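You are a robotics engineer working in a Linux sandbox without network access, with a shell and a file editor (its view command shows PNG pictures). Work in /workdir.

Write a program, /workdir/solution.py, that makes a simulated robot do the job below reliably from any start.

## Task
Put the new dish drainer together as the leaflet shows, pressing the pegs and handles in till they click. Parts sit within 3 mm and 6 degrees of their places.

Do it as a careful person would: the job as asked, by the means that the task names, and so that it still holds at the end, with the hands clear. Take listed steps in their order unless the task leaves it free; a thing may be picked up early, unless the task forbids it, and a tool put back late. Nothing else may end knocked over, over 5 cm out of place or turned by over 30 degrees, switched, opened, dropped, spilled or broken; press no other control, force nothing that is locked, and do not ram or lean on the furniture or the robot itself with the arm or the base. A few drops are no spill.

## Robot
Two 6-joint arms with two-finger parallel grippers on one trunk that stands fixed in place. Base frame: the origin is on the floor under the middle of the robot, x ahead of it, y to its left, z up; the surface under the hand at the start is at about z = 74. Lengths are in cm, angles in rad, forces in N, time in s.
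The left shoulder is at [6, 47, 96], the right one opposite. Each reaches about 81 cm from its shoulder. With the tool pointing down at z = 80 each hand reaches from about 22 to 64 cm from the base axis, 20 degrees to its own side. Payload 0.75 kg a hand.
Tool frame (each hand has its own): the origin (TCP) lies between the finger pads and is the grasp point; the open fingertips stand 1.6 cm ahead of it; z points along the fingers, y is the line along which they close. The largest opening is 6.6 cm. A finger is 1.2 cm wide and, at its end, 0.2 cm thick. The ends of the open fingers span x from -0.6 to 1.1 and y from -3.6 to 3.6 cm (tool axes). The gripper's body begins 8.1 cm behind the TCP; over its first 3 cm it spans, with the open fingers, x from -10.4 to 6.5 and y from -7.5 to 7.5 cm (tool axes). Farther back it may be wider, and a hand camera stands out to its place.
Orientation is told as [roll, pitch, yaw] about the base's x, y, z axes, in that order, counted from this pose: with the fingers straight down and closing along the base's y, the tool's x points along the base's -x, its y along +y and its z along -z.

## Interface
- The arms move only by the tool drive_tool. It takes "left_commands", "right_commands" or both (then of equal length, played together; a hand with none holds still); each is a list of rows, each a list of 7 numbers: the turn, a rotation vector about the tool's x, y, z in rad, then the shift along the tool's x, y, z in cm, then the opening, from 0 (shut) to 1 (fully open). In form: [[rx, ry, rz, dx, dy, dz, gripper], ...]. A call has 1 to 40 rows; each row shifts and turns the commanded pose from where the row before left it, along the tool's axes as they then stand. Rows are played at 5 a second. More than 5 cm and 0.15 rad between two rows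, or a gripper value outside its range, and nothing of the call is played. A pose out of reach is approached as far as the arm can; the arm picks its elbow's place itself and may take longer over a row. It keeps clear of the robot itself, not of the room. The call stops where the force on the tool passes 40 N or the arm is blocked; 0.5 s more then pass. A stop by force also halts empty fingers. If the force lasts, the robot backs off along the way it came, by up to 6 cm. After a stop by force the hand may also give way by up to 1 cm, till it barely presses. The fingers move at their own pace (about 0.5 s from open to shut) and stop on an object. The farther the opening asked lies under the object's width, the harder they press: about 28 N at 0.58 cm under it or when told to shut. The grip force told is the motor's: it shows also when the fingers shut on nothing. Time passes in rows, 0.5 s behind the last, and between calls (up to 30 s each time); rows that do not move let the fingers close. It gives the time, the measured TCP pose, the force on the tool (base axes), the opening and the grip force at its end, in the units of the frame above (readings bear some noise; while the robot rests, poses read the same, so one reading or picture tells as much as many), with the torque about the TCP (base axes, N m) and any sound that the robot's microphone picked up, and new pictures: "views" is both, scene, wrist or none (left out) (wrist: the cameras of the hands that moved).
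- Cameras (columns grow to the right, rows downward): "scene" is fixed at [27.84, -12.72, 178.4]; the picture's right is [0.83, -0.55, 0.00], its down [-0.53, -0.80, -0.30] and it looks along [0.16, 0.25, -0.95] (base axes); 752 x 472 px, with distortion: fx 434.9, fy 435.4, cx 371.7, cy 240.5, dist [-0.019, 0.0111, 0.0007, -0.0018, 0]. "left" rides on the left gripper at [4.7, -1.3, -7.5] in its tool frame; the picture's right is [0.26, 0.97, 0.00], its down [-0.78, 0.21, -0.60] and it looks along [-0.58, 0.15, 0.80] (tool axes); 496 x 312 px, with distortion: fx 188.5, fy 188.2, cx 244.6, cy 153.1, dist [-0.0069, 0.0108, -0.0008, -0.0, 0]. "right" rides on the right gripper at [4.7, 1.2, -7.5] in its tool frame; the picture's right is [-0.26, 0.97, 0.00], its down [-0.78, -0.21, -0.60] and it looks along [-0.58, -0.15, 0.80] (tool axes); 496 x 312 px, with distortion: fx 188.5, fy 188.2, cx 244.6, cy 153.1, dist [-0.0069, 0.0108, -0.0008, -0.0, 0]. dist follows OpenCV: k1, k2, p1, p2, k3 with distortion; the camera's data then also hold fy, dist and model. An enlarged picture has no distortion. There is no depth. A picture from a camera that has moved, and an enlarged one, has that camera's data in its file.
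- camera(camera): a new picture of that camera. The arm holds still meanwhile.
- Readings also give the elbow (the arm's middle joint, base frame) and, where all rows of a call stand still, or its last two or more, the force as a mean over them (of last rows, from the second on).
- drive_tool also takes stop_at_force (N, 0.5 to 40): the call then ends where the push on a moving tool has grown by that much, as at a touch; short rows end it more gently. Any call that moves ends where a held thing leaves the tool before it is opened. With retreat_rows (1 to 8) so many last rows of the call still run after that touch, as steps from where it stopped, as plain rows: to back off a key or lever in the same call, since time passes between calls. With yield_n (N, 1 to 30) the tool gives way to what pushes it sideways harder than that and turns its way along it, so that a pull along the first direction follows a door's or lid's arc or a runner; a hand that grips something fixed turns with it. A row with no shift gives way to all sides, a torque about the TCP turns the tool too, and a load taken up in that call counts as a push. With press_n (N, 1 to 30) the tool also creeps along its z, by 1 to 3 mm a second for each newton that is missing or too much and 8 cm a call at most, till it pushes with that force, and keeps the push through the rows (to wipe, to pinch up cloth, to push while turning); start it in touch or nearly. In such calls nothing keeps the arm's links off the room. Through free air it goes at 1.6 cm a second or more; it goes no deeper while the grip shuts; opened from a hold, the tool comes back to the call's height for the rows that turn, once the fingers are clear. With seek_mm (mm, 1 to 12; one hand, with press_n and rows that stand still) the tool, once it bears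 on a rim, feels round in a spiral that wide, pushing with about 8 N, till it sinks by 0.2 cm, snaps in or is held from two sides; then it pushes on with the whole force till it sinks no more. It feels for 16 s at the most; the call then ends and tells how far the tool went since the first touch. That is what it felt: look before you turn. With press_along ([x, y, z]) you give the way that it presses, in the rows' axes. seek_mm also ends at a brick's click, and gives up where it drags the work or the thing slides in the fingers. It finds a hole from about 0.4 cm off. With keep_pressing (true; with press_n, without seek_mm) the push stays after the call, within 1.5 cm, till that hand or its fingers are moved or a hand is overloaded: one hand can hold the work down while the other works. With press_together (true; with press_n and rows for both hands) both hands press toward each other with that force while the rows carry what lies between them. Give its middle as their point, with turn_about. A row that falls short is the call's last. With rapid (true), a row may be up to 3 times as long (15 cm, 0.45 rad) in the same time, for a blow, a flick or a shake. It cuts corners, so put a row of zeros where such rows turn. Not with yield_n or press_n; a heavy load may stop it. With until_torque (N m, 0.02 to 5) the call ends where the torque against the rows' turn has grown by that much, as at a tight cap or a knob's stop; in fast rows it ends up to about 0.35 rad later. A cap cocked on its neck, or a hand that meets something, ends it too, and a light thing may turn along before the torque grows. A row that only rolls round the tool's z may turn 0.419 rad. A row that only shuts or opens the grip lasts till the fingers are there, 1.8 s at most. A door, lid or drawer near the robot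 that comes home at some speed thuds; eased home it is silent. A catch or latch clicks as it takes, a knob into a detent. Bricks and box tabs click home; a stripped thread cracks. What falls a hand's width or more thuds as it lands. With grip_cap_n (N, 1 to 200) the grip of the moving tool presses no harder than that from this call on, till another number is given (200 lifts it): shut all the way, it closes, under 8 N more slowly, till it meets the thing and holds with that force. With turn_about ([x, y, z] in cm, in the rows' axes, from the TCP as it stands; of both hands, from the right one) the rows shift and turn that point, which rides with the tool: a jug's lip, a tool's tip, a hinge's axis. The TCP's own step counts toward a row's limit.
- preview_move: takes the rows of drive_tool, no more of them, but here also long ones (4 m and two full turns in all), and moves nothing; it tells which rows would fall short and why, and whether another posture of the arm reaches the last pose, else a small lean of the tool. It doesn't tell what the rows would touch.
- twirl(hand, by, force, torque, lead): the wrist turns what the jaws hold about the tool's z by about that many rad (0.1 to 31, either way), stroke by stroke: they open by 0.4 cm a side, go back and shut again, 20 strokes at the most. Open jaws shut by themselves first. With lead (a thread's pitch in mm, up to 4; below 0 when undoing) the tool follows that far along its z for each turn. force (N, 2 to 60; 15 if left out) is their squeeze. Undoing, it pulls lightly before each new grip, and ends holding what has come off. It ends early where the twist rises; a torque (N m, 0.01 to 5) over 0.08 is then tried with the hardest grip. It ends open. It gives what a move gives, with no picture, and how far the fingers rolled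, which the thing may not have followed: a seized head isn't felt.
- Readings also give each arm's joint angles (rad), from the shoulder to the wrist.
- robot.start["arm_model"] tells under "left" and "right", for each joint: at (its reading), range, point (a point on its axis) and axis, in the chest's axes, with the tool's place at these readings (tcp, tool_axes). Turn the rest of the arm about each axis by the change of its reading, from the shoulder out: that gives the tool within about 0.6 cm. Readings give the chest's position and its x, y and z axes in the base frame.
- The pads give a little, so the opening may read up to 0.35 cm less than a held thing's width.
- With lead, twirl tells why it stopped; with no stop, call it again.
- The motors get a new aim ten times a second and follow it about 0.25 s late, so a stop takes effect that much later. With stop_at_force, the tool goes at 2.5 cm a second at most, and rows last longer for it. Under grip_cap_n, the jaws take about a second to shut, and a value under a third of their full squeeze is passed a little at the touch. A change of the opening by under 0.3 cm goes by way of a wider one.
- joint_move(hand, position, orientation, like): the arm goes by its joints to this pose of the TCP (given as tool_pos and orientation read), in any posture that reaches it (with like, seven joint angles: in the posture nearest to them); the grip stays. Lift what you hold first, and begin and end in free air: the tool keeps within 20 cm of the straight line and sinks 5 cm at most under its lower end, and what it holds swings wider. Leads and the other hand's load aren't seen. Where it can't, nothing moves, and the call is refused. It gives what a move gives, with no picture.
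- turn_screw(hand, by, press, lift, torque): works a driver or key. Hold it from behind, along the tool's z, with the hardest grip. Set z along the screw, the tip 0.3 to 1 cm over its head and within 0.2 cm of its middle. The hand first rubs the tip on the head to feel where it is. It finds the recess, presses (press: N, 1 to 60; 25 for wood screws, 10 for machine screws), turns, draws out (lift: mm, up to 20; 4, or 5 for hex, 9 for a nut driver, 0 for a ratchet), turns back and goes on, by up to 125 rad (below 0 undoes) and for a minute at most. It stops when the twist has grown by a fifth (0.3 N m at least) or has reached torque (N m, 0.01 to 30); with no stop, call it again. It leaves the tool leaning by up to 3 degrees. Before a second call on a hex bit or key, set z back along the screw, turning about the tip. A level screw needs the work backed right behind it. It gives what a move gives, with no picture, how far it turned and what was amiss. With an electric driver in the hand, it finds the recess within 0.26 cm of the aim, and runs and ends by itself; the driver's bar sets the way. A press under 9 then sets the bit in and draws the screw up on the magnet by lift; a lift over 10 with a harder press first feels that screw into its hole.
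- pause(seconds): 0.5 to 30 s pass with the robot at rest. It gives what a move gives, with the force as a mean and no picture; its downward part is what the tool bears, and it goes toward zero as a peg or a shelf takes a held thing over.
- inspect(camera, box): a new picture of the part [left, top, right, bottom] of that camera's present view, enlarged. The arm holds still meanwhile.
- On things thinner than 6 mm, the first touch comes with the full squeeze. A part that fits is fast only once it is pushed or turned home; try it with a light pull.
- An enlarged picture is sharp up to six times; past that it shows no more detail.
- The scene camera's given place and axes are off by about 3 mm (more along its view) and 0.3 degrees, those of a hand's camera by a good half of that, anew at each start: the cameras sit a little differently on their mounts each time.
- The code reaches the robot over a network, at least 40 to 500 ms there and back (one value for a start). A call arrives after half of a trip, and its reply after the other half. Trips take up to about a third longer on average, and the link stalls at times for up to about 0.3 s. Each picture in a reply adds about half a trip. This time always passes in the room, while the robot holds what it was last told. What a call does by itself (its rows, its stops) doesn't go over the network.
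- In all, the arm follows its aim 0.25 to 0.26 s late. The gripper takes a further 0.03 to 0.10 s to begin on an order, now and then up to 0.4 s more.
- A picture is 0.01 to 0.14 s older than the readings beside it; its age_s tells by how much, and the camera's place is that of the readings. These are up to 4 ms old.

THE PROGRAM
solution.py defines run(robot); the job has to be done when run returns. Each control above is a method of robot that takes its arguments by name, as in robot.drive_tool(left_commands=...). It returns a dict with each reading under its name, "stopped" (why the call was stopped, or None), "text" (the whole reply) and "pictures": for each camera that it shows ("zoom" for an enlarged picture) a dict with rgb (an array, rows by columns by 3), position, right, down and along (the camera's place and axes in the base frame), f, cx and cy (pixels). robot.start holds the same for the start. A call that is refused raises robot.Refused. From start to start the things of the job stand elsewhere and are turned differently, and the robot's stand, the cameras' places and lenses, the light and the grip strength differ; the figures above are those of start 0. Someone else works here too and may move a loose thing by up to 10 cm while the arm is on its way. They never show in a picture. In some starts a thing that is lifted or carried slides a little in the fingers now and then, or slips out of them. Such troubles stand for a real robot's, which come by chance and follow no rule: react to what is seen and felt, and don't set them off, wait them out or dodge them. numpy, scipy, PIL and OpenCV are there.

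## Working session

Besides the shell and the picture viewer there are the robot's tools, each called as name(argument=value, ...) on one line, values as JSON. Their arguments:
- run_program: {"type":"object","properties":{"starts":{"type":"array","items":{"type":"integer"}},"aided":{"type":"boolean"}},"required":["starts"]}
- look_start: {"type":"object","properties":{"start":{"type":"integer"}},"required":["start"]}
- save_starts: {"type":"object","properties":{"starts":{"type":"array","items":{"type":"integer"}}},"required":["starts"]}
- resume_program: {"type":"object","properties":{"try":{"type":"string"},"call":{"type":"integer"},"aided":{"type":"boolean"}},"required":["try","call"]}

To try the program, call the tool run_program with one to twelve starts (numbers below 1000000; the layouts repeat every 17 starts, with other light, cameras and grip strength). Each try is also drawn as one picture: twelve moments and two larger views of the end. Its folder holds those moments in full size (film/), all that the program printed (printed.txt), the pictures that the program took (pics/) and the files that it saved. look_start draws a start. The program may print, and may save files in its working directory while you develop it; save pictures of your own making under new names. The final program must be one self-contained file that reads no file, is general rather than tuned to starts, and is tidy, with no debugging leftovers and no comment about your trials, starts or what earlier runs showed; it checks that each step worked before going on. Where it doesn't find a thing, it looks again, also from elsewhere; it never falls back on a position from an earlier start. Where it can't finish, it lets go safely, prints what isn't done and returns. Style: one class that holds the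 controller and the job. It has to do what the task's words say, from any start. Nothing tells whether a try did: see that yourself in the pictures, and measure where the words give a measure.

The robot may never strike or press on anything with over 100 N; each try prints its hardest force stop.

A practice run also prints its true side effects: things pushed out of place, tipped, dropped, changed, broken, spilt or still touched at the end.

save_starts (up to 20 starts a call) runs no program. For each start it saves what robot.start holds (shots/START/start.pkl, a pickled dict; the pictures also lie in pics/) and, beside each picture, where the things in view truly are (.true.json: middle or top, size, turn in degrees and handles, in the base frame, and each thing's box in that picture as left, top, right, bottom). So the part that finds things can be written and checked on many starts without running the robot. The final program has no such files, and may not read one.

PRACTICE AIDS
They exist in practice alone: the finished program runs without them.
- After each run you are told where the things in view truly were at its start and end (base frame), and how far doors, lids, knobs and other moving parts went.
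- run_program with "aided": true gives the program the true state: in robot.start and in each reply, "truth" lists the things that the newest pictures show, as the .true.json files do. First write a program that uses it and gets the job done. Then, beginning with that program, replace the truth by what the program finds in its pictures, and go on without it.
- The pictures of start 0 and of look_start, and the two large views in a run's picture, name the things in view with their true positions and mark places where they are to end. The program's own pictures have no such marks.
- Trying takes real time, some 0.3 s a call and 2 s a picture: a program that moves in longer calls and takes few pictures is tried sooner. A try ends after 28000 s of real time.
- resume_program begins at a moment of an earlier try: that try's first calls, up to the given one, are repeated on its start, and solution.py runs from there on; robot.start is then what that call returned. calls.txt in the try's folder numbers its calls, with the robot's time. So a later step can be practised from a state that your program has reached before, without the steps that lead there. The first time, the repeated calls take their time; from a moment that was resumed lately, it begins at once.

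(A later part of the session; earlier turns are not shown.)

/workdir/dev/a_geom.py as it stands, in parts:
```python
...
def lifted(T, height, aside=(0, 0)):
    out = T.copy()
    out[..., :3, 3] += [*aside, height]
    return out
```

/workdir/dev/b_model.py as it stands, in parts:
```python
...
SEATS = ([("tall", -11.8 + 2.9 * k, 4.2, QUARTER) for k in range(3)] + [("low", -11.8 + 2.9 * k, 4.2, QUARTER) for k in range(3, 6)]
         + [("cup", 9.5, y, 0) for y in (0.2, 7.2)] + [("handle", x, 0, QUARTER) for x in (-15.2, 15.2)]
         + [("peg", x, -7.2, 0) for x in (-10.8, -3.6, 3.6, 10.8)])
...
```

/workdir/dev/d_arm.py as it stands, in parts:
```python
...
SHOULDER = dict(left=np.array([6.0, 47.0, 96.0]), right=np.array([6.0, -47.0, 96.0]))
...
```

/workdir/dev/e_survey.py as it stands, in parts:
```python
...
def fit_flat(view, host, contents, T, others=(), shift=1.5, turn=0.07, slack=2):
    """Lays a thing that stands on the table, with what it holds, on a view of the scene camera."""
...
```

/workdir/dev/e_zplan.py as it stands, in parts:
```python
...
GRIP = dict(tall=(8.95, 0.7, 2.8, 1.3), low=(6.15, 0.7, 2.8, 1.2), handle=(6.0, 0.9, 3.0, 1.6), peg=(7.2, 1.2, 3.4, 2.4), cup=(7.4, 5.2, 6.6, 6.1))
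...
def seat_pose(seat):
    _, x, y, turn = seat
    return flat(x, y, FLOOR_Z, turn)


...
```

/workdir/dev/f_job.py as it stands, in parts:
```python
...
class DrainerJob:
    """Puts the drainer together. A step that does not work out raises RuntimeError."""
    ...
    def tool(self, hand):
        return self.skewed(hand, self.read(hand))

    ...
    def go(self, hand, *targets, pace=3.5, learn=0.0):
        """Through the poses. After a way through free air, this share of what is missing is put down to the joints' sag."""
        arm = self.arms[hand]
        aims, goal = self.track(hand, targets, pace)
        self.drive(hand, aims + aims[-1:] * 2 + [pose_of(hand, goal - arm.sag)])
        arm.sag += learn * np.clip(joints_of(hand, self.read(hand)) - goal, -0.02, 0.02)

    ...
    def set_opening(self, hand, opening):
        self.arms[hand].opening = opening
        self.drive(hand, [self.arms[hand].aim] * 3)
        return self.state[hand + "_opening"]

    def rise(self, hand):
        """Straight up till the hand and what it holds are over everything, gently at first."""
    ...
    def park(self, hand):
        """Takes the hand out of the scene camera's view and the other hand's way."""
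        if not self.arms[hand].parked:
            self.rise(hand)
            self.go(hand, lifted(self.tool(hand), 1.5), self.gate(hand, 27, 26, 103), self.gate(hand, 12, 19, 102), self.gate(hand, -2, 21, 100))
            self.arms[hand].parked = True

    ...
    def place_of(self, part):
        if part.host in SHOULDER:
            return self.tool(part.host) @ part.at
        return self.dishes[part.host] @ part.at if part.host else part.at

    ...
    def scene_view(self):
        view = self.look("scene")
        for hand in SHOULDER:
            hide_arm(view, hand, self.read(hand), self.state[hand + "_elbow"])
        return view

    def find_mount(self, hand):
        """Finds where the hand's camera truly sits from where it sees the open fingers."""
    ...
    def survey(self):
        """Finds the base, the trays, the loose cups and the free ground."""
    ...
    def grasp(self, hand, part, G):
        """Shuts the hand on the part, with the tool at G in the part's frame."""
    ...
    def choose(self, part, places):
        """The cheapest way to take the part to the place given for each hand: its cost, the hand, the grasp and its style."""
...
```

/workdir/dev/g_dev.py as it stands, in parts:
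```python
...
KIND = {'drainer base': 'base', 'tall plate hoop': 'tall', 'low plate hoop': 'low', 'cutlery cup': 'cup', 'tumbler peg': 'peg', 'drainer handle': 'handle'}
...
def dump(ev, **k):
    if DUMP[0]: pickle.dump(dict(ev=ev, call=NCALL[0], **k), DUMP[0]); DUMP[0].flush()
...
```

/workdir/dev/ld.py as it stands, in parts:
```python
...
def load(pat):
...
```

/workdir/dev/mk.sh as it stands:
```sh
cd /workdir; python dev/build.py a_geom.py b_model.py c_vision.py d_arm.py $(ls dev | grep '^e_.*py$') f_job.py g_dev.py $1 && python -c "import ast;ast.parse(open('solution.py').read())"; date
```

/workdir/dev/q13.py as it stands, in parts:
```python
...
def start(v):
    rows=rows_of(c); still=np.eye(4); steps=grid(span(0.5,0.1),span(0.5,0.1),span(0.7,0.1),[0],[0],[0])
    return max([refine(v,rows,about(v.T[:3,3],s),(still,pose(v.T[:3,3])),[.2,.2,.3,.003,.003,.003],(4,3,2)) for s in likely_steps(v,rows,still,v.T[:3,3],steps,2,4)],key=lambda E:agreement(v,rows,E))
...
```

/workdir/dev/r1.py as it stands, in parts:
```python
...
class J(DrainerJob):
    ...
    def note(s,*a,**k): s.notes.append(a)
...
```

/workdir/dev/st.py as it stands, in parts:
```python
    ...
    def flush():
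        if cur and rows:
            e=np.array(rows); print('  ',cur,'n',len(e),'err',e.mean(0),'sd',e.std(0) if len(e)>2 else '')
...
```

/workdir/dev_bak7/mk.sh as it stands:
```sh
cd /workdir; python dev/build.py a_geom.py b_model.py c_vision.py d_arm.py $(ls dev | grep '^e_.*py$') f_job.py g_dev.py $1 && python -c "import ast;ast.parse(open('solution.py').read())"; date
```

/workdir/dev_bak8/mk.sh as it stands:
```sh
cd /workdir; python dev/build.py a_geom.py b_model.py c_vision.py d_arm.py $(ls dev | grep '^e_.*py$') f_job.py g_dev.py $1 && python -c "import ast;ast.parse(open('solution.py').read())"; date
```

run_program(starts=[71], aided=true)

```text
start 71: the program ran to its end; ended at 388 s after 163 calls; force stops 0; side effects: none; picture: runs/034_start71/film.png
truly, at the start (base frame, cm): drainer base middle [47.3, -3.9, 75.2], turned -89.0 degrees; tall plate hoop middle [54.5, 33.9, 79.1], turned -90.0 degrees; tall plate hoop middle [40.5, 26.9, 79.1], turned -90.0 degrees; tall plate hoop middle [54.5, 19.9, 79.1], turned -90.0 degrees; low plate hoop middle [40.5, 33.9, 77.7], turned -90.0 degrees; low plate hoop middle [54.5, 26.9, 77.7], turned -90.0 degrees; low plate hoop middle [40.5, 19.9, 77.7], turned -90.0 degrees; cutlery cup middle [54.6, -31.5, 79.1], turned -89.0 degrees; cutlery cup middle [30.3, -12.7, 78.7], turned -110.0 degrees; tumbler peg middle [34.6, -31.0, 79.1], turned 91.0 degrees; tumbler peg middle [34.7, -36.0, 79.1], turned 91.0 degrees; tumbler peg middle [34.9, -41.0, 79.1], turned 91.0 degrees; tumbler peg middle [35.0, -46.0, 79.1], turned 91.0 degrees; drainer handle middle [51.3, -40.1, 77.6], turned -89.0 degrees; drainer handle middle [51.5, -46.1, 77.6], turned -89.0 degrees; hoop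 packing tray middle [47.5, 26.9, 74.8], turned -90.0 degrees
truly, at the end (base frame, cm): drainer base middle [47.3, -3.9, 75.2], turned -89.0 degrees; tall plate hoop middle [54.5, 33.9, 79.1], turned -90.0 degrees; tall plate hoop middle [25.5, 30.0, 74.5], turned -56.0 degrees; tall plate hoop middle [54.5, 19.9, 79.1], turned -90.0 degrees; low plate hoop middle [40.5, 33.9, 77.7], turned -90.0 degrees; low plate hoop middle [54.5, 26.9, 77.7], turned -90.0 degrees; low plate hoop middle [27.7, 19.0, 74.5], turned -14.0 degrees; cutlery cup middle [54.9, -31.4, 79.1], turned -85.0 degrees; cutlery cup middle [47.5, -26.0, 77.8], turned 91.0 degrees; tumbler peg middle [34.0, -31.0, 79.1], turned 91.0 degrees; tumbler peg middle [34.1, -36.0, 79.1], turned 91.0 degrees; tumbler peg middle [34.2, -41.0, 79.1], turned 91.0 degrees; tumbler peg middle [34.2, -46.0, 79.1], turned 91.0 degrees; drainer handle middle [50.6, -40.9, 77.7], turned -89.0 degrees; drainer handle middle [50.7, -46.3, 77.6], turned -89.0 degrees; peg packing tray middle [44.7, -38.4, 74.8], turned -89.0 degrees
[('tall plate hoop', [26.6, 28.8, 75.0], 95, -2.0)]
[('tall plate hoop', [26.6, 28.8, 75.0], 95, -2.0), ('cutlery cup', [48.0, -26.0, 77.8], 79, 91.0)]
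[('tall plate hoop', [25.5, 30.0, 74.5], 92, -56.0), ('low plate hoop', [27.7, 19.0, 74.5], 92, -14.0), ('cutlery cup', [48.0, -26.0, 77.8], 79, 91.0)]
```

```bash
cd /workdir; grep "PIVOT\|TROUBLE\|view\|TEXT" runs/034_start71/log.txt | cut -c1-200
```

```text
11/7 view #0
47/18 PIVOT tall 3 0.90 0.77 4.20 centre [35.2, 19.2, 96.6] tilt 51 
58/19 PIVOT tall 3 -0.50 0.77 4.10 centre [39.2, 23.9, 95.9] tilt 30 
70/20 PIVOT tall 2 0.90 0.77 4.20 centre [35.4, 19.1, 96.7] tilt 51 
81/21 PIVOT tall 2 -0.50 0.77 4.20 centre [39.2, 23.9, 96.0] tilt 30 
92/22 PIVOT tall 1 0.90 0.77 3.30 centre [35.2, 19.2, 96.7] tilt 51 
104/23 PIVOT tall 1 -0.50 0.77 3.90 centre [39.2, 23.8, 96.2] tilt 30 
   TEXT 25 heard: thud
115/27 view centre [26.6, 28.8, 75.0] tilt 95 #3
147/40 PIVOT cup 3 0.90 5.22 3.80 centre [35.0, -24.4, 94.9] tilt 38 
157/41 PIVOT cup 3 -0.50 5.22 4.00 centre [40.4, -20.7, 95.6] tilt 43 
170/43 PIVOT cup 2 0.90 5.22 4.00 centre [34.9, -24.5, 95.1] tilt 38 
181/44 PIVOT cup 2 -0.50 5.22 3.40 centre [40.2, -20.7, 95.5] tilt 42 
194/46 PIVOT cup 1 0.90 5.22 3.10 centre [34.8, -24.4, 95.1] tilt 38 
205/47 PIVOT cup 1 -0.50 5.22 3.50 centre [40.5, -20.7, 95.6] tilt 43 
217/51 view centre [48.0, -26.0, 77.8] tilt 79 #6
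245/62 PIVOT low 3 0.90 0.75 4.00 centre [36.2, 19.9, 97.7] tilt 51 
257/63 PIVOT low 3 -0.50 0.75 4.20 centre [38.8, 23.0, 97.2] tilt 29 
268/64 PIVOT low 2 0.90 0.75 3.80 centre [36.2, 19.7, 97.7] tilt 51 
279/65 PIVOT low 2 -0.50 0.75 3.90 centre [38.7, 23.1, 97.0] tilt 27 
291/66 PIVOT low 1 0.90 0.75 3.70 centre [36.1, 19.7, 97.8] tilt 54 
302/67 PIVOT low 1 -0.50 0.75 3.60 centre [38.8, 23.0, 97.0] tilt 27 
   TEXT 69 heard: thud
313/71 view centre [27.7, 19.0, 74.5] tilt 92 #9
352/85 TROUBLE the fingers missed the handle 
388/100 TROUBLE the fingers missed the peg 
```

```bash
cd /workdir/dev; cat > x11.py <<'E'
def shot(job, tag, **k):
    v = job.scene_view()
    t = job.robot.camera(camera='scene')['truth']
    pickle.dump(dict(tag=tag, png=cv2.imencode('.png', v.rgb.astype(np.uint8))[1], T=v.T, f=v.f, centre=v.centre, hidden=np.packbits(v.hidden), truth=t, dishes=dict(job.dishes), edge=job.edge,
                     parts=[(p.kind, p.host, p.at) for p in job.parts], **k), SHOTS); SHOTS.flush()
    return v, t
def run(robot):
    global SHOTS
    SHOTS = open('shots.pkl', 'wb')
    job = DrainerJob(robot); rng = np.random.default_rng(int(robot.start['right_tool_pos'][0] * 1000))
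    for h in SHOULDER: job.find_mount(h)
    job.survey(); shot(job, 'start')
    for kind in rng.permutation(['tall', 'cup', 'low', 'handle', 'peg']).tolist():
        try:
            parts = [p for p in job.parts if p.kind == kind]
            opts = [o for o in [(*job.choose(p, dict.fromkeys(SHOULDER, job.place_of(p))), p) for p in parts] if o[0] < 5]
            cost, hand, G, style, part = opts[rng.integers(len(opts))]
            job.grasp(hand, part, G); job.rise(hand)
            seat = [s for s in SEATS if s[0] == kind][0]
            T = job.tool(hand); goal = (job.dishes['base'] @ seat_pose(seat))[:2, 3] - [8, 0]
            u = rng.uniform(0.1, 1); job.go(hand, lifted(T, 1.5, u * (goal - T[:2, 3])))
            where = job.place_of(part)
            job.set_opening(hand, GRIP[kind][1] + 0.25); part.host, part.at = None, None
            job.park(hand); v, t = shot(job, kind, where=where)
            c = [x for x in t if KIND.get(x['name']) == kind]
            x = max(c, key=lambda x: x['tilt'])
            job.note('DROP', kind, u, where[:3, 3], x['centre'], x['tilt'], x['yaw'], view=v)
            for name in job.dishes: job.dishes[name] = fit_flat(v, name, [(p.kind, p.at) for p in job.parts if p.host == name], job.dishes[name])[0]
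        except RuntimeError as e:
            job.note('TROUBLE', str(e))
E
sh mk.sh x11.py; python lint.py | grep -i undefined
```

```text
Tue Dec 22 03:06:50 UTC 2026
undefined SHOTS in shot
```

run_program(starts=[68,69,70,72,73,74,77], aided=true)

```text
start 68: the program ran to its end; ended at 160 s after 68 calls; force stops 0; side effects: none; picture: runs/035_start68/film.png
truly, at the start (base frame, cm): drainer base middle [57.1, 14.8, 75.2], turned 93.0 degrees; tall plate hoop middle [60.7, 52.9, 79.1], turned -89.0 degrees; tall plate hoop middle [46.8, 45.7, 79.1], turned -89.0 degrees; tall plate hoop middle [60.9, 38.9, 79.1], turned -89.0 degrees; low plate hoop middle [46.7, 52.7, 77.7], turned -89.0 degrees; low plate hoop middle [60.8, 45.9, 77.7], turned -89.0 degrees; low plate hoop middle [46.9, 38.7, 77.7], turned -89.0 degrees; cutlery cup middle [34.6, 0.5, 78.7], turned -128.0 degrees; cutlery cup middle [33.0, 15.3, 78.7], turned -95.0 degrees; tumbler peg middle [39.9, -11.8, 79.1], turned 94.0 degrees; tumbler peg middle [40.2, -16.8, 79.1], turned 94.0 degrees; tumbler peg middle [40.5, -21.8, 79.1], turned 94.0 degrees; tumbler peg middle [40.9, -26.7, 79.1], turned 94.0 degrees; drainer handle middle [57.0, -20.2, 77.6], turned -86.0 degrees; drainer handle middle [57.4, -26.2, 77.6], turned -86.0 degrees; peg packing tray middle [50.9, -18.6, 74.8], turned -86.0 degrees
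truly, at the end (base frame, cm): drainer base middle [57.1, 14.8, 75.2], turned 93.0 degrees; tall plate hoop middle [60.7, 52.9, 79.1], turned -89.0 degrees; tall plate hoop middle [42.9, 13.5, 80.3], turned -87.0 degrees; tall plate hoop middle [60.9, 38.9, 79.1], turned -89.0 degrees; low plate hoop middle [47.9, 19.0, 79.1], turned -89.0 degrees; low plate hoop middle [60.8, 45.9, 77.7], turned -89.0 degrees; low plate hoop middle [46.9, 38.7, 77.7], turned -89.0 degrees; cutlery cup middle [39.8, 0.3, 78.7], turned -128.0 degrees; cutlery cup middle [33.0, 15.3, 78.7], turned -95.0 degrees; tumbler peg middle [39.9, -11.8, 79.1], turned 94.0 degrees; tumbler peg middle [39.5, -15.3, 79.1], turned 100.0 degrees; tumbler peg middle [40.5, -21.8, 79.1], turned 94.0 degrees; tumbler peg middle [46.7, -18.1, 75.2], turned 10.0 degrees; drainer handle middle [57.0, -20.2, 77.6], turned -86.0 degrees; drainer handle middle [48.9, -6.7, 75.6], turned -86.0 degrees

start 69: the program ran to its end; ended at 193 s after 81 calls; force stops 0; side effects: none; picture: runs/035_start69/film.png
truly, at the start (base frame, cm): drainer base middle [53.2, 4.8, 75.2], turned 178.0 degrees; tall plate hoop middle [64.2, 38.8, 79.1], turned -86.0 degrees; tall plate hoop middle [50.7, 30.9, 79.1], turned -86.0 degrees; tall plate hoop middle [65.2, 24.9, 79.1], turned -86.0 degrees; low plate hoop middle [50.2, 37.8, 77.7], turned -86.0 degrees; low plate hoop middle [64.7, 31.9, 77.7], turned -86.0 degrees; low plate hoop middle [51.2, 23.9, 77.7], turned -86.0 degrees; cutlery cup middle [38.5, -26.5, 78.7], turned -86.0 degrees; cutlery cup middle [37.4, -36.1, 78.7], turned 14.0 degrees; tumbler peg middle [47.2, -23.6, 79.1], turned 91.0 degrees; tumbler peg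 middle [47.3, -28.6, 79.1], turned 91.0 degrees; tumbler peg middle [47.4, -33.6, 79.1], turned 91.0 degrees; tumbler peg middle [47.4, -38.6, 79.1], turned 91.0 degrees; drainer handle middle [63.8, -32.9, 77.6], turned -89.0 degrees; drainer handle middle [63.9, -38.9, 77.6], turned -89.0 degrees; peg packing tray middle [57.8, -30.9, 74.8], turned -89.0 degrees
truly, at the end (base frame, cm): drainer base middle [53.2, 4.8, 75.2], turned 178.0 degrees; tall plate hoop middle [64.2, 38.8, 79.1], turned -86.0 degrees; tall plate hoop middle [50.7, 30.9, 79.1], turned -86.0 degrees; tall plate hoop middle [48.5, 12.9, 76.2], turned -99.0 degrees; low plate hoop middle [50.2, 37.8, 77.7], turned -86.0 degrees; low plate hoop middle [64.7, 31.9, 77.7], turned -86.0 degrees; low plate hoop middle [47.8, 6.1, 76.3], turned 79.0 degrees; cutlery cup middle [37.1, -14.6, 78.7], turned -85.0 degrees; cutlery cup middle [37.4, -36.1, 78.7], turned 14.0 degrees; tumbler peg middle [46.9, -23.6, 79.1], turned 91.0 degrees; tumbler peg middle [46.7, -11.1, 75.8], turned 171.0 degrees; tumbler peg middle [47.1, -33.6, 79.1], turned 91.0 degrees; tumbler peg middle [47.2, -38.6, 79.1], turned 91.0 degrees; drainer handle middle [63.6, -32.9, 77.6], turned -89.0 degrees; drainer handle middle [63.0, -29.1, 77.6], turned -87.0 degrees

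start 70: the program ran to its end; ended at 208 s after 85 calls; force stops 0; side effects: none; picture: runs/035_start70/film.png
truly, at the start (base frame, cm): drainer base middle [52.5, 14.1, 75.2], turned -88.0 degrees; tall plate hoop middle [60.0, 55.0, 79.1], turned -88.0 degrees; tall plate hoop middle [46.3, 47.5, 79.1], turned -88.0 degrees; tall plate hoop middle [60.6, 41.0, 79.1], turned -88.0 degrees; low plate hoop middle [46.1, 54.5, 77.7], turned -88.0 degrees; low plate hoop middle [60.3, 48.0, 77.7], turned -88.0 degrees; low plate hoop middle [46.6, 40.5, 77.7], turned -88.0 degrees; cutlery cup middle [58.1, -12.7, 79.1], turned -60.0 degrees; cutlery cup middle [34.1, 2.3, 78.7], turned -104.0 degrees; tumbler peg middle [40.5, -9.8, 79.1], turned 91.0 degrees; tumbler peg middle [40.5, -14.8, 79.1], turned 91.0 degrees; tumbler peg middle [40.6, -19.8, 79.1], turned 91.0 degrees; tumbler peg middle [40.7, -24.8, 79.1], turned 91.0 degrees; drainer handle middle [57.1, -19.0, 77.6], turned -89.0 degrees; drainer handle middle [57.2, -25.0, 77.6], turned -89.0 degrees; hoop packing tray middle [53.3, 47.7, 74.8], turned -88.0 degrees
truly, at the end (base frame, cm): drainer base middle [52.5, 14.1, 75.2], turned -88.0 degrees; tall plate hoop middle [57.4, 55.7, 75.7], turned -142.0 degrees; tall plate hoop middle [46.3, 47.5, 79.1], turned -88.0 degrees; tall plate hoop middle [60.6, 41.0, 79.1], turned -88.0 degrees; low plate hoop middle [47.2, 34.9, 75.5], turned -82.0 degrees; low plate hoop middle [60.3, 47.9, 77.7], turned -88.0 degrees; low plate hoop middle [46.6, 40.5, 77.7], turned -88.0 degrees; cutlery cup middle [52.5, -12.8, 77.0], turned -150.0 degrees; cutlery cup middle [31.7, 4.1, 78.7], turned -81.0 degrees; tumbler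 peg middle [40.5, -9.8, 79.1], turned 91.0 degrees; tumbler peg middle [30.6, 3.6, 79.0], turned 5.0 degrees; tumbler peg middle [40.6, -19.8, 79.1], turned 91.0 degrees; tumbler peg middle [40.7, -24.8, 79.1], turned 91.0 degrees; drainer handle middle [57.1, -19.0, 77.6], turned -89.0 degrees; drainer handle middle [35.1, -2.2, 74.6], turned -66.0 degrees

start 72: the program ran to its end; ended at 168 s after 79 calls; force stops 0; side effects: none; picture: runs/035_start72/film.png
truly, at the start (base frame, cm): drainer base middle [56.6, 14.3, 75.2], turned -93.0 degrees; tall plate hoop middle [61.8, 52.1, 79.1], turned -90.0 degrees; tall plate hoop middle [47.7, 45.1, 79.1], turned -90.0 degrees; tall plate hoop middle [61.7, 38.1, 79.1], turned -90.0 degrees; low plate hoop middle [47.8, 52.1, 77.7], turned -90.0 degrees; low plate hoop middle [61.7, 45.1, 77.7], turned -90.0 degrees; low plate hoop middle [47.7, 38.1, 77.7], turned -90.0 degrees; cutlery cup middle [54.8, -34.0, 78.7], turned -57.0 degrees; cutlery cup middle [38.7, 13.3, 78.7], turned -132.0 degrees; tumbler peg middle [45.0, -9.0, 79.1], turned 90.0 degrees; tumbler peg middle [45.0, -14.0, 79.1], turned 90.0 degrees; tumbler peg middle [45.0, -19.0, 79.1], turned 90.0 degrees; tumbler peg middle [45.0, -24.0, 79.1], turned 90.0 degrees; drainer handle middle [61.5, -18.5, 77.6], turned -90.0 degrees; drainer handle middle [61.5, -24.5, 77.6], turned -90.0 degrees; hoop packing tray middle [54.7, 45.1, 74.8], turned -90.0 degrees
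truly, at the end (base frame, cm): drainer base middle [56.6, 14.3, 75.2], turned -93.0 degrees; tall plate hoop middle [61.8, 52.1, 79.1], turned -90.0 degrees; tall plate hoop middle [51.3, 29.4, 76.6], turned 87.0 degrees; tall plate hoop middle [61.7, 38.1, 79.1], turned -90.0 degrees; low plate hoop middle [47.8, 52.1, 77.7], turned -90.0 degrees; low plate hoop middle [56.7, 35.3, 77.7], turned -91.0 degrees; low plate hoop middle [47.7, 38.1, 77.7], turned -90.0 degrees; cutlery cup middle [54.8, -34.0, 78.7], turned -57.0 degrees; cutlery cup middle [39.3, 10.6, 78.7], turned -138.0 degrees; tumbler peg middle [45.0, -9.0, 79.1], turned 90.0 degrees; tumbler peg middle [42.2, -3.0, 78.7], turned 91.0 degrees; tumbler peg middle [45.0, -19.0, 79.1], turned 90.0 degrees; tumbler peg middle [45.0, -24.0, 79.1], turned 90.0 degrees; drainer handle middle [55.9, -7.8, 77.6], turned -89.0 degrees; drainer handle middle [61.5, -24.5, 77.6], turned -90.0 degrees

start 73: the program ran to its end; ended at 173 s after 81 calls; force stops 0; side effects: drainer hoop on the floor; drainer handle on the floor; picture: runs/035_start73/film.png
truly, at the start (base frame, cm): drainer base middle [51.8, 0.1, 75.2], turned 85.0 degrees; tall plate hoop middle [64.1, 40.1, 79.1], turned -88.0 degrees; tall plate hoop middle [50.3, 32.7, 79.1], turned -88.0 degrees; tall plate hoop middle [64.5, 26.1, 79.1], turned -88.0 degrees; low plate hoop middle [50.1, 39.6, 77.7], turned -88.0 degrees; low plate hoop middle [64.3, 33.1, 77.7], turned -88.0 degrees; low plate hoop middle [50.5, 25.7, 77.7], turned -88.0 degrees; cutlery cup middle [52.4, -29.6, 79.1], turned 19.0 degrees; cutlery cup middle [37.7, -37.4, 78.7], turned -14.0 degrees; tumbler peg middle [46.1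, -25.7, 79.1], turned 93.0 degrees; tumbler peg middle [46.4, -30.7, 79.1], turned 93.0 degrees; tumbler peg middle [46.6, -35.7, 79.1], turned 93.0 degrees; tumbler peg middle [46.9, -40.7, 79.1], turned 93.0 degrees; drainer handle middle [63.1, -34.4, 77.6], turned -87.0 degrees; drainer handle middle [63.4, -40.4, 77.6], turned -87.0 degrees; peg packing tray middle [57.0, -32.7, 74.8], turned -87.0 degrees
truly, at the end (base frame, cm): drainer base middle [51.8, 0.1, 75.2], turned 85.0 degrees; tall plate hoop middle [64.1, 40.1, 79.1], turned -88.0 degrees; tall plate hoop middle [54.1, 1.5, 75.8], turned -170.0 degrees; tall plate hoop middle [64.5, 26.1, 79.1], turned -88.0 degrees; low plate hoop middle [50.1, 39.6, 77.7], turned -88.0 degrees; low plate hoop middle [64.3, 33.1, 77.7], turned -88.0 degrees; low plate hoop middle [38.3, -7.4, 0.5], turned 14.0 degrees; cutlery cup middle [50.4, -29.8, 77.5], turned -3.0 degrees; cutlery cup middle [37.7, -37.4, 78.7], turned -14.0 degrees; tumbler peg middle [41.3, -25.6, 75.7], turned -49.0 degrees; tumbler peg middle [44.7, -35.8, 75.2], turned 0.0 degrees; tumbler peg middle [52.5, -21.8, 75.9], turned -165.0 degrees; tumbler peg middle [46.8, -40.7, 79.1], turned 93.0 degrees; drainer handle middle [63.0, -34.4, 77.6], turned -87.0 degrees; drainer handle middle [23.8, -23.6, 0.6], turned 5.0 degrees

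start 74: the program ran to its end; ended at 169 s after 81 calls; force stops 0; side effects: none; picture: runs/035_start74/film.png
truly, at the start (base frame, cm): drainer base middle [52.3, 10.8, 75.2], turned -94.0 degrees; tall plate hoop middle [53.9, 49.3, 79.1], turned -93.0 degrees; tall plate hoop middle [39.6, 43.1, 79.1], turned -93.0 degrees; tall plate hoop middle [53.1, 35.3, 79.1], turned -93.0 degrees; low plate hoop middle [40.0, 50.1, 77.7], turned -93.0 degrees; low plate hoop middle [53.5, 42.3, 77.7], turned -93.0 degrees; low plate hoop middle [39.2, 36.1, 77.7], turned -93.0 degrees; cutlery cup middle [64.6, -20.6, 78.7], turned -37.0 degrees; cutlery cup middle [29.6, -3.1, 78.7], turned 63.0 degrees; tumbler peg middle [35.0, -14.0, 79.1], turned 90.0 degrees; tumbler peg middle [35.0, -19.0, 79.1], turned 90.0 degrees; tumbler peg middle [35.0, -24.0, 79.1], turned 90.0 degrees; tumbler peg middle [35.0, -29.0, 79.1], turned 90.0 degrees; drainer handle middle [51.5, -23.5, 77.6], turned -90.0 degrees; drainer handle middle [51.5, -29.5, 77.6], turned -90.0 degrees; peg packing tray middle [45.5, -21.5, 74.8], turned -90.0 degrees
truly, at the end (base frame, cm): drainer base middle [52.3, 10.8, 75.2], turned -94.0 degrees; tall plate hoop middle [51.2, 26.2, 80.1], turned -95.0 degrees; tall plate hoop middle [39.6, 43.1, 79.1], turned -93.0 degrees; tall plate hoop middle [53.1, 35.3, 79.1], turned -93.0 degrees; low plate hoop middle [44.7, 34.4, 77.2], turned -92.0 degrees; low plate hoop middle [53.5, 42.3, 77.7], turned -93.0 degrees; low plate hoop middle [39.2, 36.9, 77.7], turned -93.0 degrees; cutlery cup middle [64.6, -20.6, 78.7], turned -37.0 degrees; cutlery cup middle [33.6, -1.3, 78.7], turned 71.0 degrees; tumbler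 peg middle [34.9, -14.0, 79.1], turned 90.0 degrees; tumbler peg middle [34.9, -19.0, 79.1], turned 90.0 degrees; tumbler peg middle [31.0, 4.9, 78.7], turned 89.0 degrees; tumbler peg middle [34.9, -29.0, 79.1], turned 90.0 degrees; drainer handle middle [51.4, -23.5, 77.6], turned -90.0 degrees; drainer handle middle [50.5, -15.5, 77.6], turned -91.0 degrees

start 77: the program ran to its end; ended at 166 s after 80 calls; force stops 0; side effects: none; picture: runs/035_start77/film.png
truly, at the start (base frame, cm): drainer base middle [48.3, 4.7, 75.2], turned -86.0 degrees; tall plate hoop middle [55.1, 44.0, 79.1], turned -95.0 degrees; tall plate hoop middle [40.6, 38.1, 79.1], turned -95.0 degrees; tall plate hoop middle [54.0, 30.0, 79.1], turned -95.0 degrees; low plate hoop middle [41.2, 45.1, 77.7], turned -95.0 degrees; low plate hoop middle [54.5, 37.0, 77.7], turned -95.0 degrees; low plate hoop middle [40.0, 31.2, 77.7], turned -95.0 degrees; cutlery cup middle [29.9, -5.2, 78.7], turned 101.0 degrees; cutlery cup middle [39.7, -44.3, 78.7], turned 19.0 degrees; tumbler peg middle [35.0, -19.0, 79.1], turned 90.0 degrees; tumbler peg middle [35.0, -24.0, 79.1], turned 90.0 degrees; tumbler peg middle [35.0, -29.0, 79.1], turned 90.0 degrees; tumbler peg middle [35.0, -34.0, 79.1], turned 90.0 degrees; drainer handle middle [51.5, -28.5, 77.6], turned -90.0 degrees; drainer handle middle [51.5, -34.5, 77.6], turned -90.0 degrees; peg packing tray middle [45.5, -26.5, 74.8], turned -90.0 degrees
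truly, at the end (base frame, cm): drainer base middle [48.3, 4.7, 75.2], turned -86.0 degrees; tall plate hoop middle [55.1, 44.0, 79.1], turned -95.0 degrees; tall plate hoop middle [46.6, 39.5, 76.0], turned -94.0 degrees; tall plate hoop middle [54.1, 31.2, 79.0], turned -95.0 degrees; low plate hoop middle [41.1, 45.1, 77.7], turned -95.0 degrees; low plate hoop middle [48.0, 29.3, 77.2], turned -99.0 degrees; low plate hoop middle [40.0, 31.2, 77.7], turned -94.0 degrees; cutlery cup middle [29.9, -5.2, 78.7], turned 101.0 degrees; cutlery cup middle [48.3, -22.3, 77.0], turned 116.0 degrees; tumbler peg middle [34.2, -6.3, 78.7], turned 88.0 degrees; tumbler peg middle [35.0, -24.0, 79.1], turned 90.0 degrees; tumbler peg middle [35.0, -29.0, 79.1], turned 90.0 degrees; tumbler peg middle [35.0, -34.0, 79.1], turned 90.0 degrees; drainer handle middle [48.7, -14.1, 76.3], turned -90.0 degrees; drainer handle middle [51.5, -34.5, 77.6], turned -90.0 degrees
```

```bash
cd /workdir; grep -H "DROP\|TROUBLE" runs/035_*/log.txt | sed 's/runs.035_start//; s/.log.txt//' | cut -c1-200; python - <<'E'
import pickle
f=open('/workdir/runs/035_start68/shots.pkl','rb'); s=pickle.load(f); s=pickle.load(f)
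import cv2; print(cv2.imdecode(s['png'],1).shape, s['f']); print([t for t in s['truth'] if t['tilt']>20]); print([t['name'] for t in s['truth']])
E
```

```text
68:50/21 DROP peg 0.10 [ 42.8  -23.49  86.56] [46.7, -18.1, 75.2] 92 10.00 #3
68:84/34 DROP handle 1.00 [47.69 -3.13 85.43] [48.9, -6.7, 75.6] 70 -86.00 #6
68:119/48 DROP tall 0.77 [45.82 13.51 86.42] [42.9, 13.5, 80.3] 23 -87.00 #9
68:128/50 TROUBLE the cup is not where it was 
68:159/63 DROP low 0.85 [45.73 18.82 86.72] [47.9, 19.0, 79.1] 17 -89.00 #13
69:55/21 DROP handle 0.22 [ 62.36 -28.44  85.79] [63.7, -32.9, 77.6] 0 -89.00 #3
69:91/35 DROP tall 0.53 [59.2  12.41 86.59] [48.5, 13.0, 76.2] 96 -99.00 #6
69:124/48 DROP peg 0.71 [45.37 -6.36 83.68] [46.7, -11.1, 75.8] 74 171.00 #9
69:158/62 DROP cup 0.37 [ 36.26 -14.18  86.49] [37.1, -14.6, 78.7] 0 -85.00 #12
69:191/75 DROP low 0.51 [48.   12.35 85.98] [47.8, 6.1, 76.3] 93 79.00 #15
70:61/23 DROP low 0.58 [46.81 33.27 86.72] [47.2, 34.9, 75.5] 73 -82.00 #3
70:96/36 DROP peg 0.92 [29.25  5.77 82.49] [30.6, 3.6, 79.0] 18 5.00 #6
70:137/52 DROP handle 0.53 [45.67 -1.62 84.79] [35.1, -2.2, 74.6] 91 -66.00 #9
70:173/66 DROP cup 0.57 [50.44 -3.09 86.38] [52.5, -12.8, 77.0] 90 -150.00 #12
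70:207/79 DROP tall 0.21 [57.46 49.04 86.17] [57.4, 55.7, 75.7] 86 -142.00 #15
72:48/21 DROP handle 0.27 [55.47 -7.67 85.39] [55.9, -7.8, 77.6] 0 -89.00 #3
72:79/34 DROP cup 0.21 [39.79 11.41 86.44] [54.8, -34.0, 78.7] 0 -57.00 #6
72:110/47 DROP peg 0.32 [41.61 -2.8  85.12] [45.0, -9.0, 79.1] 0 90.00 #9
72:139/60 DROP low 0.33 [57.9  35.51 86.19] [47.8, 52.1, 77.7] 0 -90.00 #12
72:168/73 DROP tall 0.61 [50.22 33.36 86.45] [51.3, 29.4, 76.6] 97 87.00 #15
73:49/22 DROP tall 0.61 [42.25  5.71 87.04] [54.1, 1.5, 75.8] 99 -170.00 #3
73:82/36 DROP peg 0.93 [ 49.07 -12.84  86.34] [49.0, -21.2, 76.1] 100 -169.00 #6
73:113/49 DROP low 0.82 [40.61  2.52 86.75] [38.3, -7.4, 0.5] 92 14.00 #9
73:144/62 DROP handle 0.87 [ 44.88 -18.2   86.5 ] [23.8, -23.6, 0.6] 91 5.00 #12
73:172/75 DROP cup 0.23 [ 49.82 -20.36  86.05] [50.4, -29.8, 77.5] 90 -3.00 #15
74:47/21 DROP cup 0.48 [36.75 -1.23 86.41] [64.6, -20.6, 78.7] 0 -37.00 #3
74:77/34 DROP low 0.52 [44.6  31.97 86.71] [44.7, 34.4, 77.2] 42 -92.00 #6
74:109/49 DROP handle 0.26 [ 50.69 -15.28  86.31] [51.5, -23.5, 77.6] 0 -90.00 #9
74:138/62 DROP tall 0.90 [49.99 25.84 86.58] [51.2, 26.2, 80.1] 11 -95.00 #12
74:168/75 DROP peg 0.92 [31.1   5.43 82.49] [34.9, -14.0, 79.1] 0 90.00 #15
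77:48/21 DROP peg 0.39 [34.33 -6.6  86.31] [34.2, -6.3, 78.7] 0 88.00 #3
77:77/34 DROP cup 0.75 [ 41.37 -15.35  86.09] [48.4, -21.6, 77.0] 90 -84.00 #6
77:107/47 DROP low 0.23 [51.97 30.16 86.81] [48.0, 29.6, 77.3] 36 -98.00 #9
77:135/60 DROP tall 0.29 [41.51 31.79 86.44] [46.6, 39.5, 76.0] 90 -94.00 #12
77:166/74 DROP handle 0.28 [ 48.58 -15.55  86.92] [48.7, -14.1, 76.3] 68 -90.00 #15
(472, 752, 3) 538.9
[{'name': 'tumbler peg', 'centre': [39.5, -15.3, 79.1], 'size': [1.8, 1.8, 9.4], 'yaw': 100.0, 'tilt': 23, 'foot_top_z': [74.3, 83.8]}, {'name': 'tumbler peg', 'centre': [46.7, -18.1, 75.2], 'size': [1.8, 1.8, 9.4], 'yaw': 10.0, 'tilt': 92, 'foot_top_z': [73.9, 76.5]}]
['drainer base', 'tall plate hoop', 'tall plate hoop', 'tall plate hoop', 'low plate hoop', 'low plate hoop', 'low plate hoop', 'cutlery cup', 'cutlery cup', 'tumbler peg', 'tumbler peg', 'tumbler peg', 'tumbler peg', 'drainer handle', 'drainer handle']
```

```bash
cd /workdir; python - <<'E'
import pickle,cv2,numpy as np
ims=[]
for st in (68,69,70,72,73,74,77):
    f=open(f'runs/035_start{st}/shots.pkl','rb'); S=[]
    try:
        while 1: S.append(pickle.load(f))
    except EOFError: pass
    ims.append(cv2.imdecode(S[-1]['png'],1)[:,:,::-1])
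ims=[cv2.resize(i,None,fx=1.25,fy=1.25,interpolation=cv2.INTER_CUBIC) for i in ims[:6]]
cv2.imwrite('a.png',np.vstack([np.hstack(ims[k:k+2]) for k in (0,2,4)]))
E
```

```text
(no output)
```

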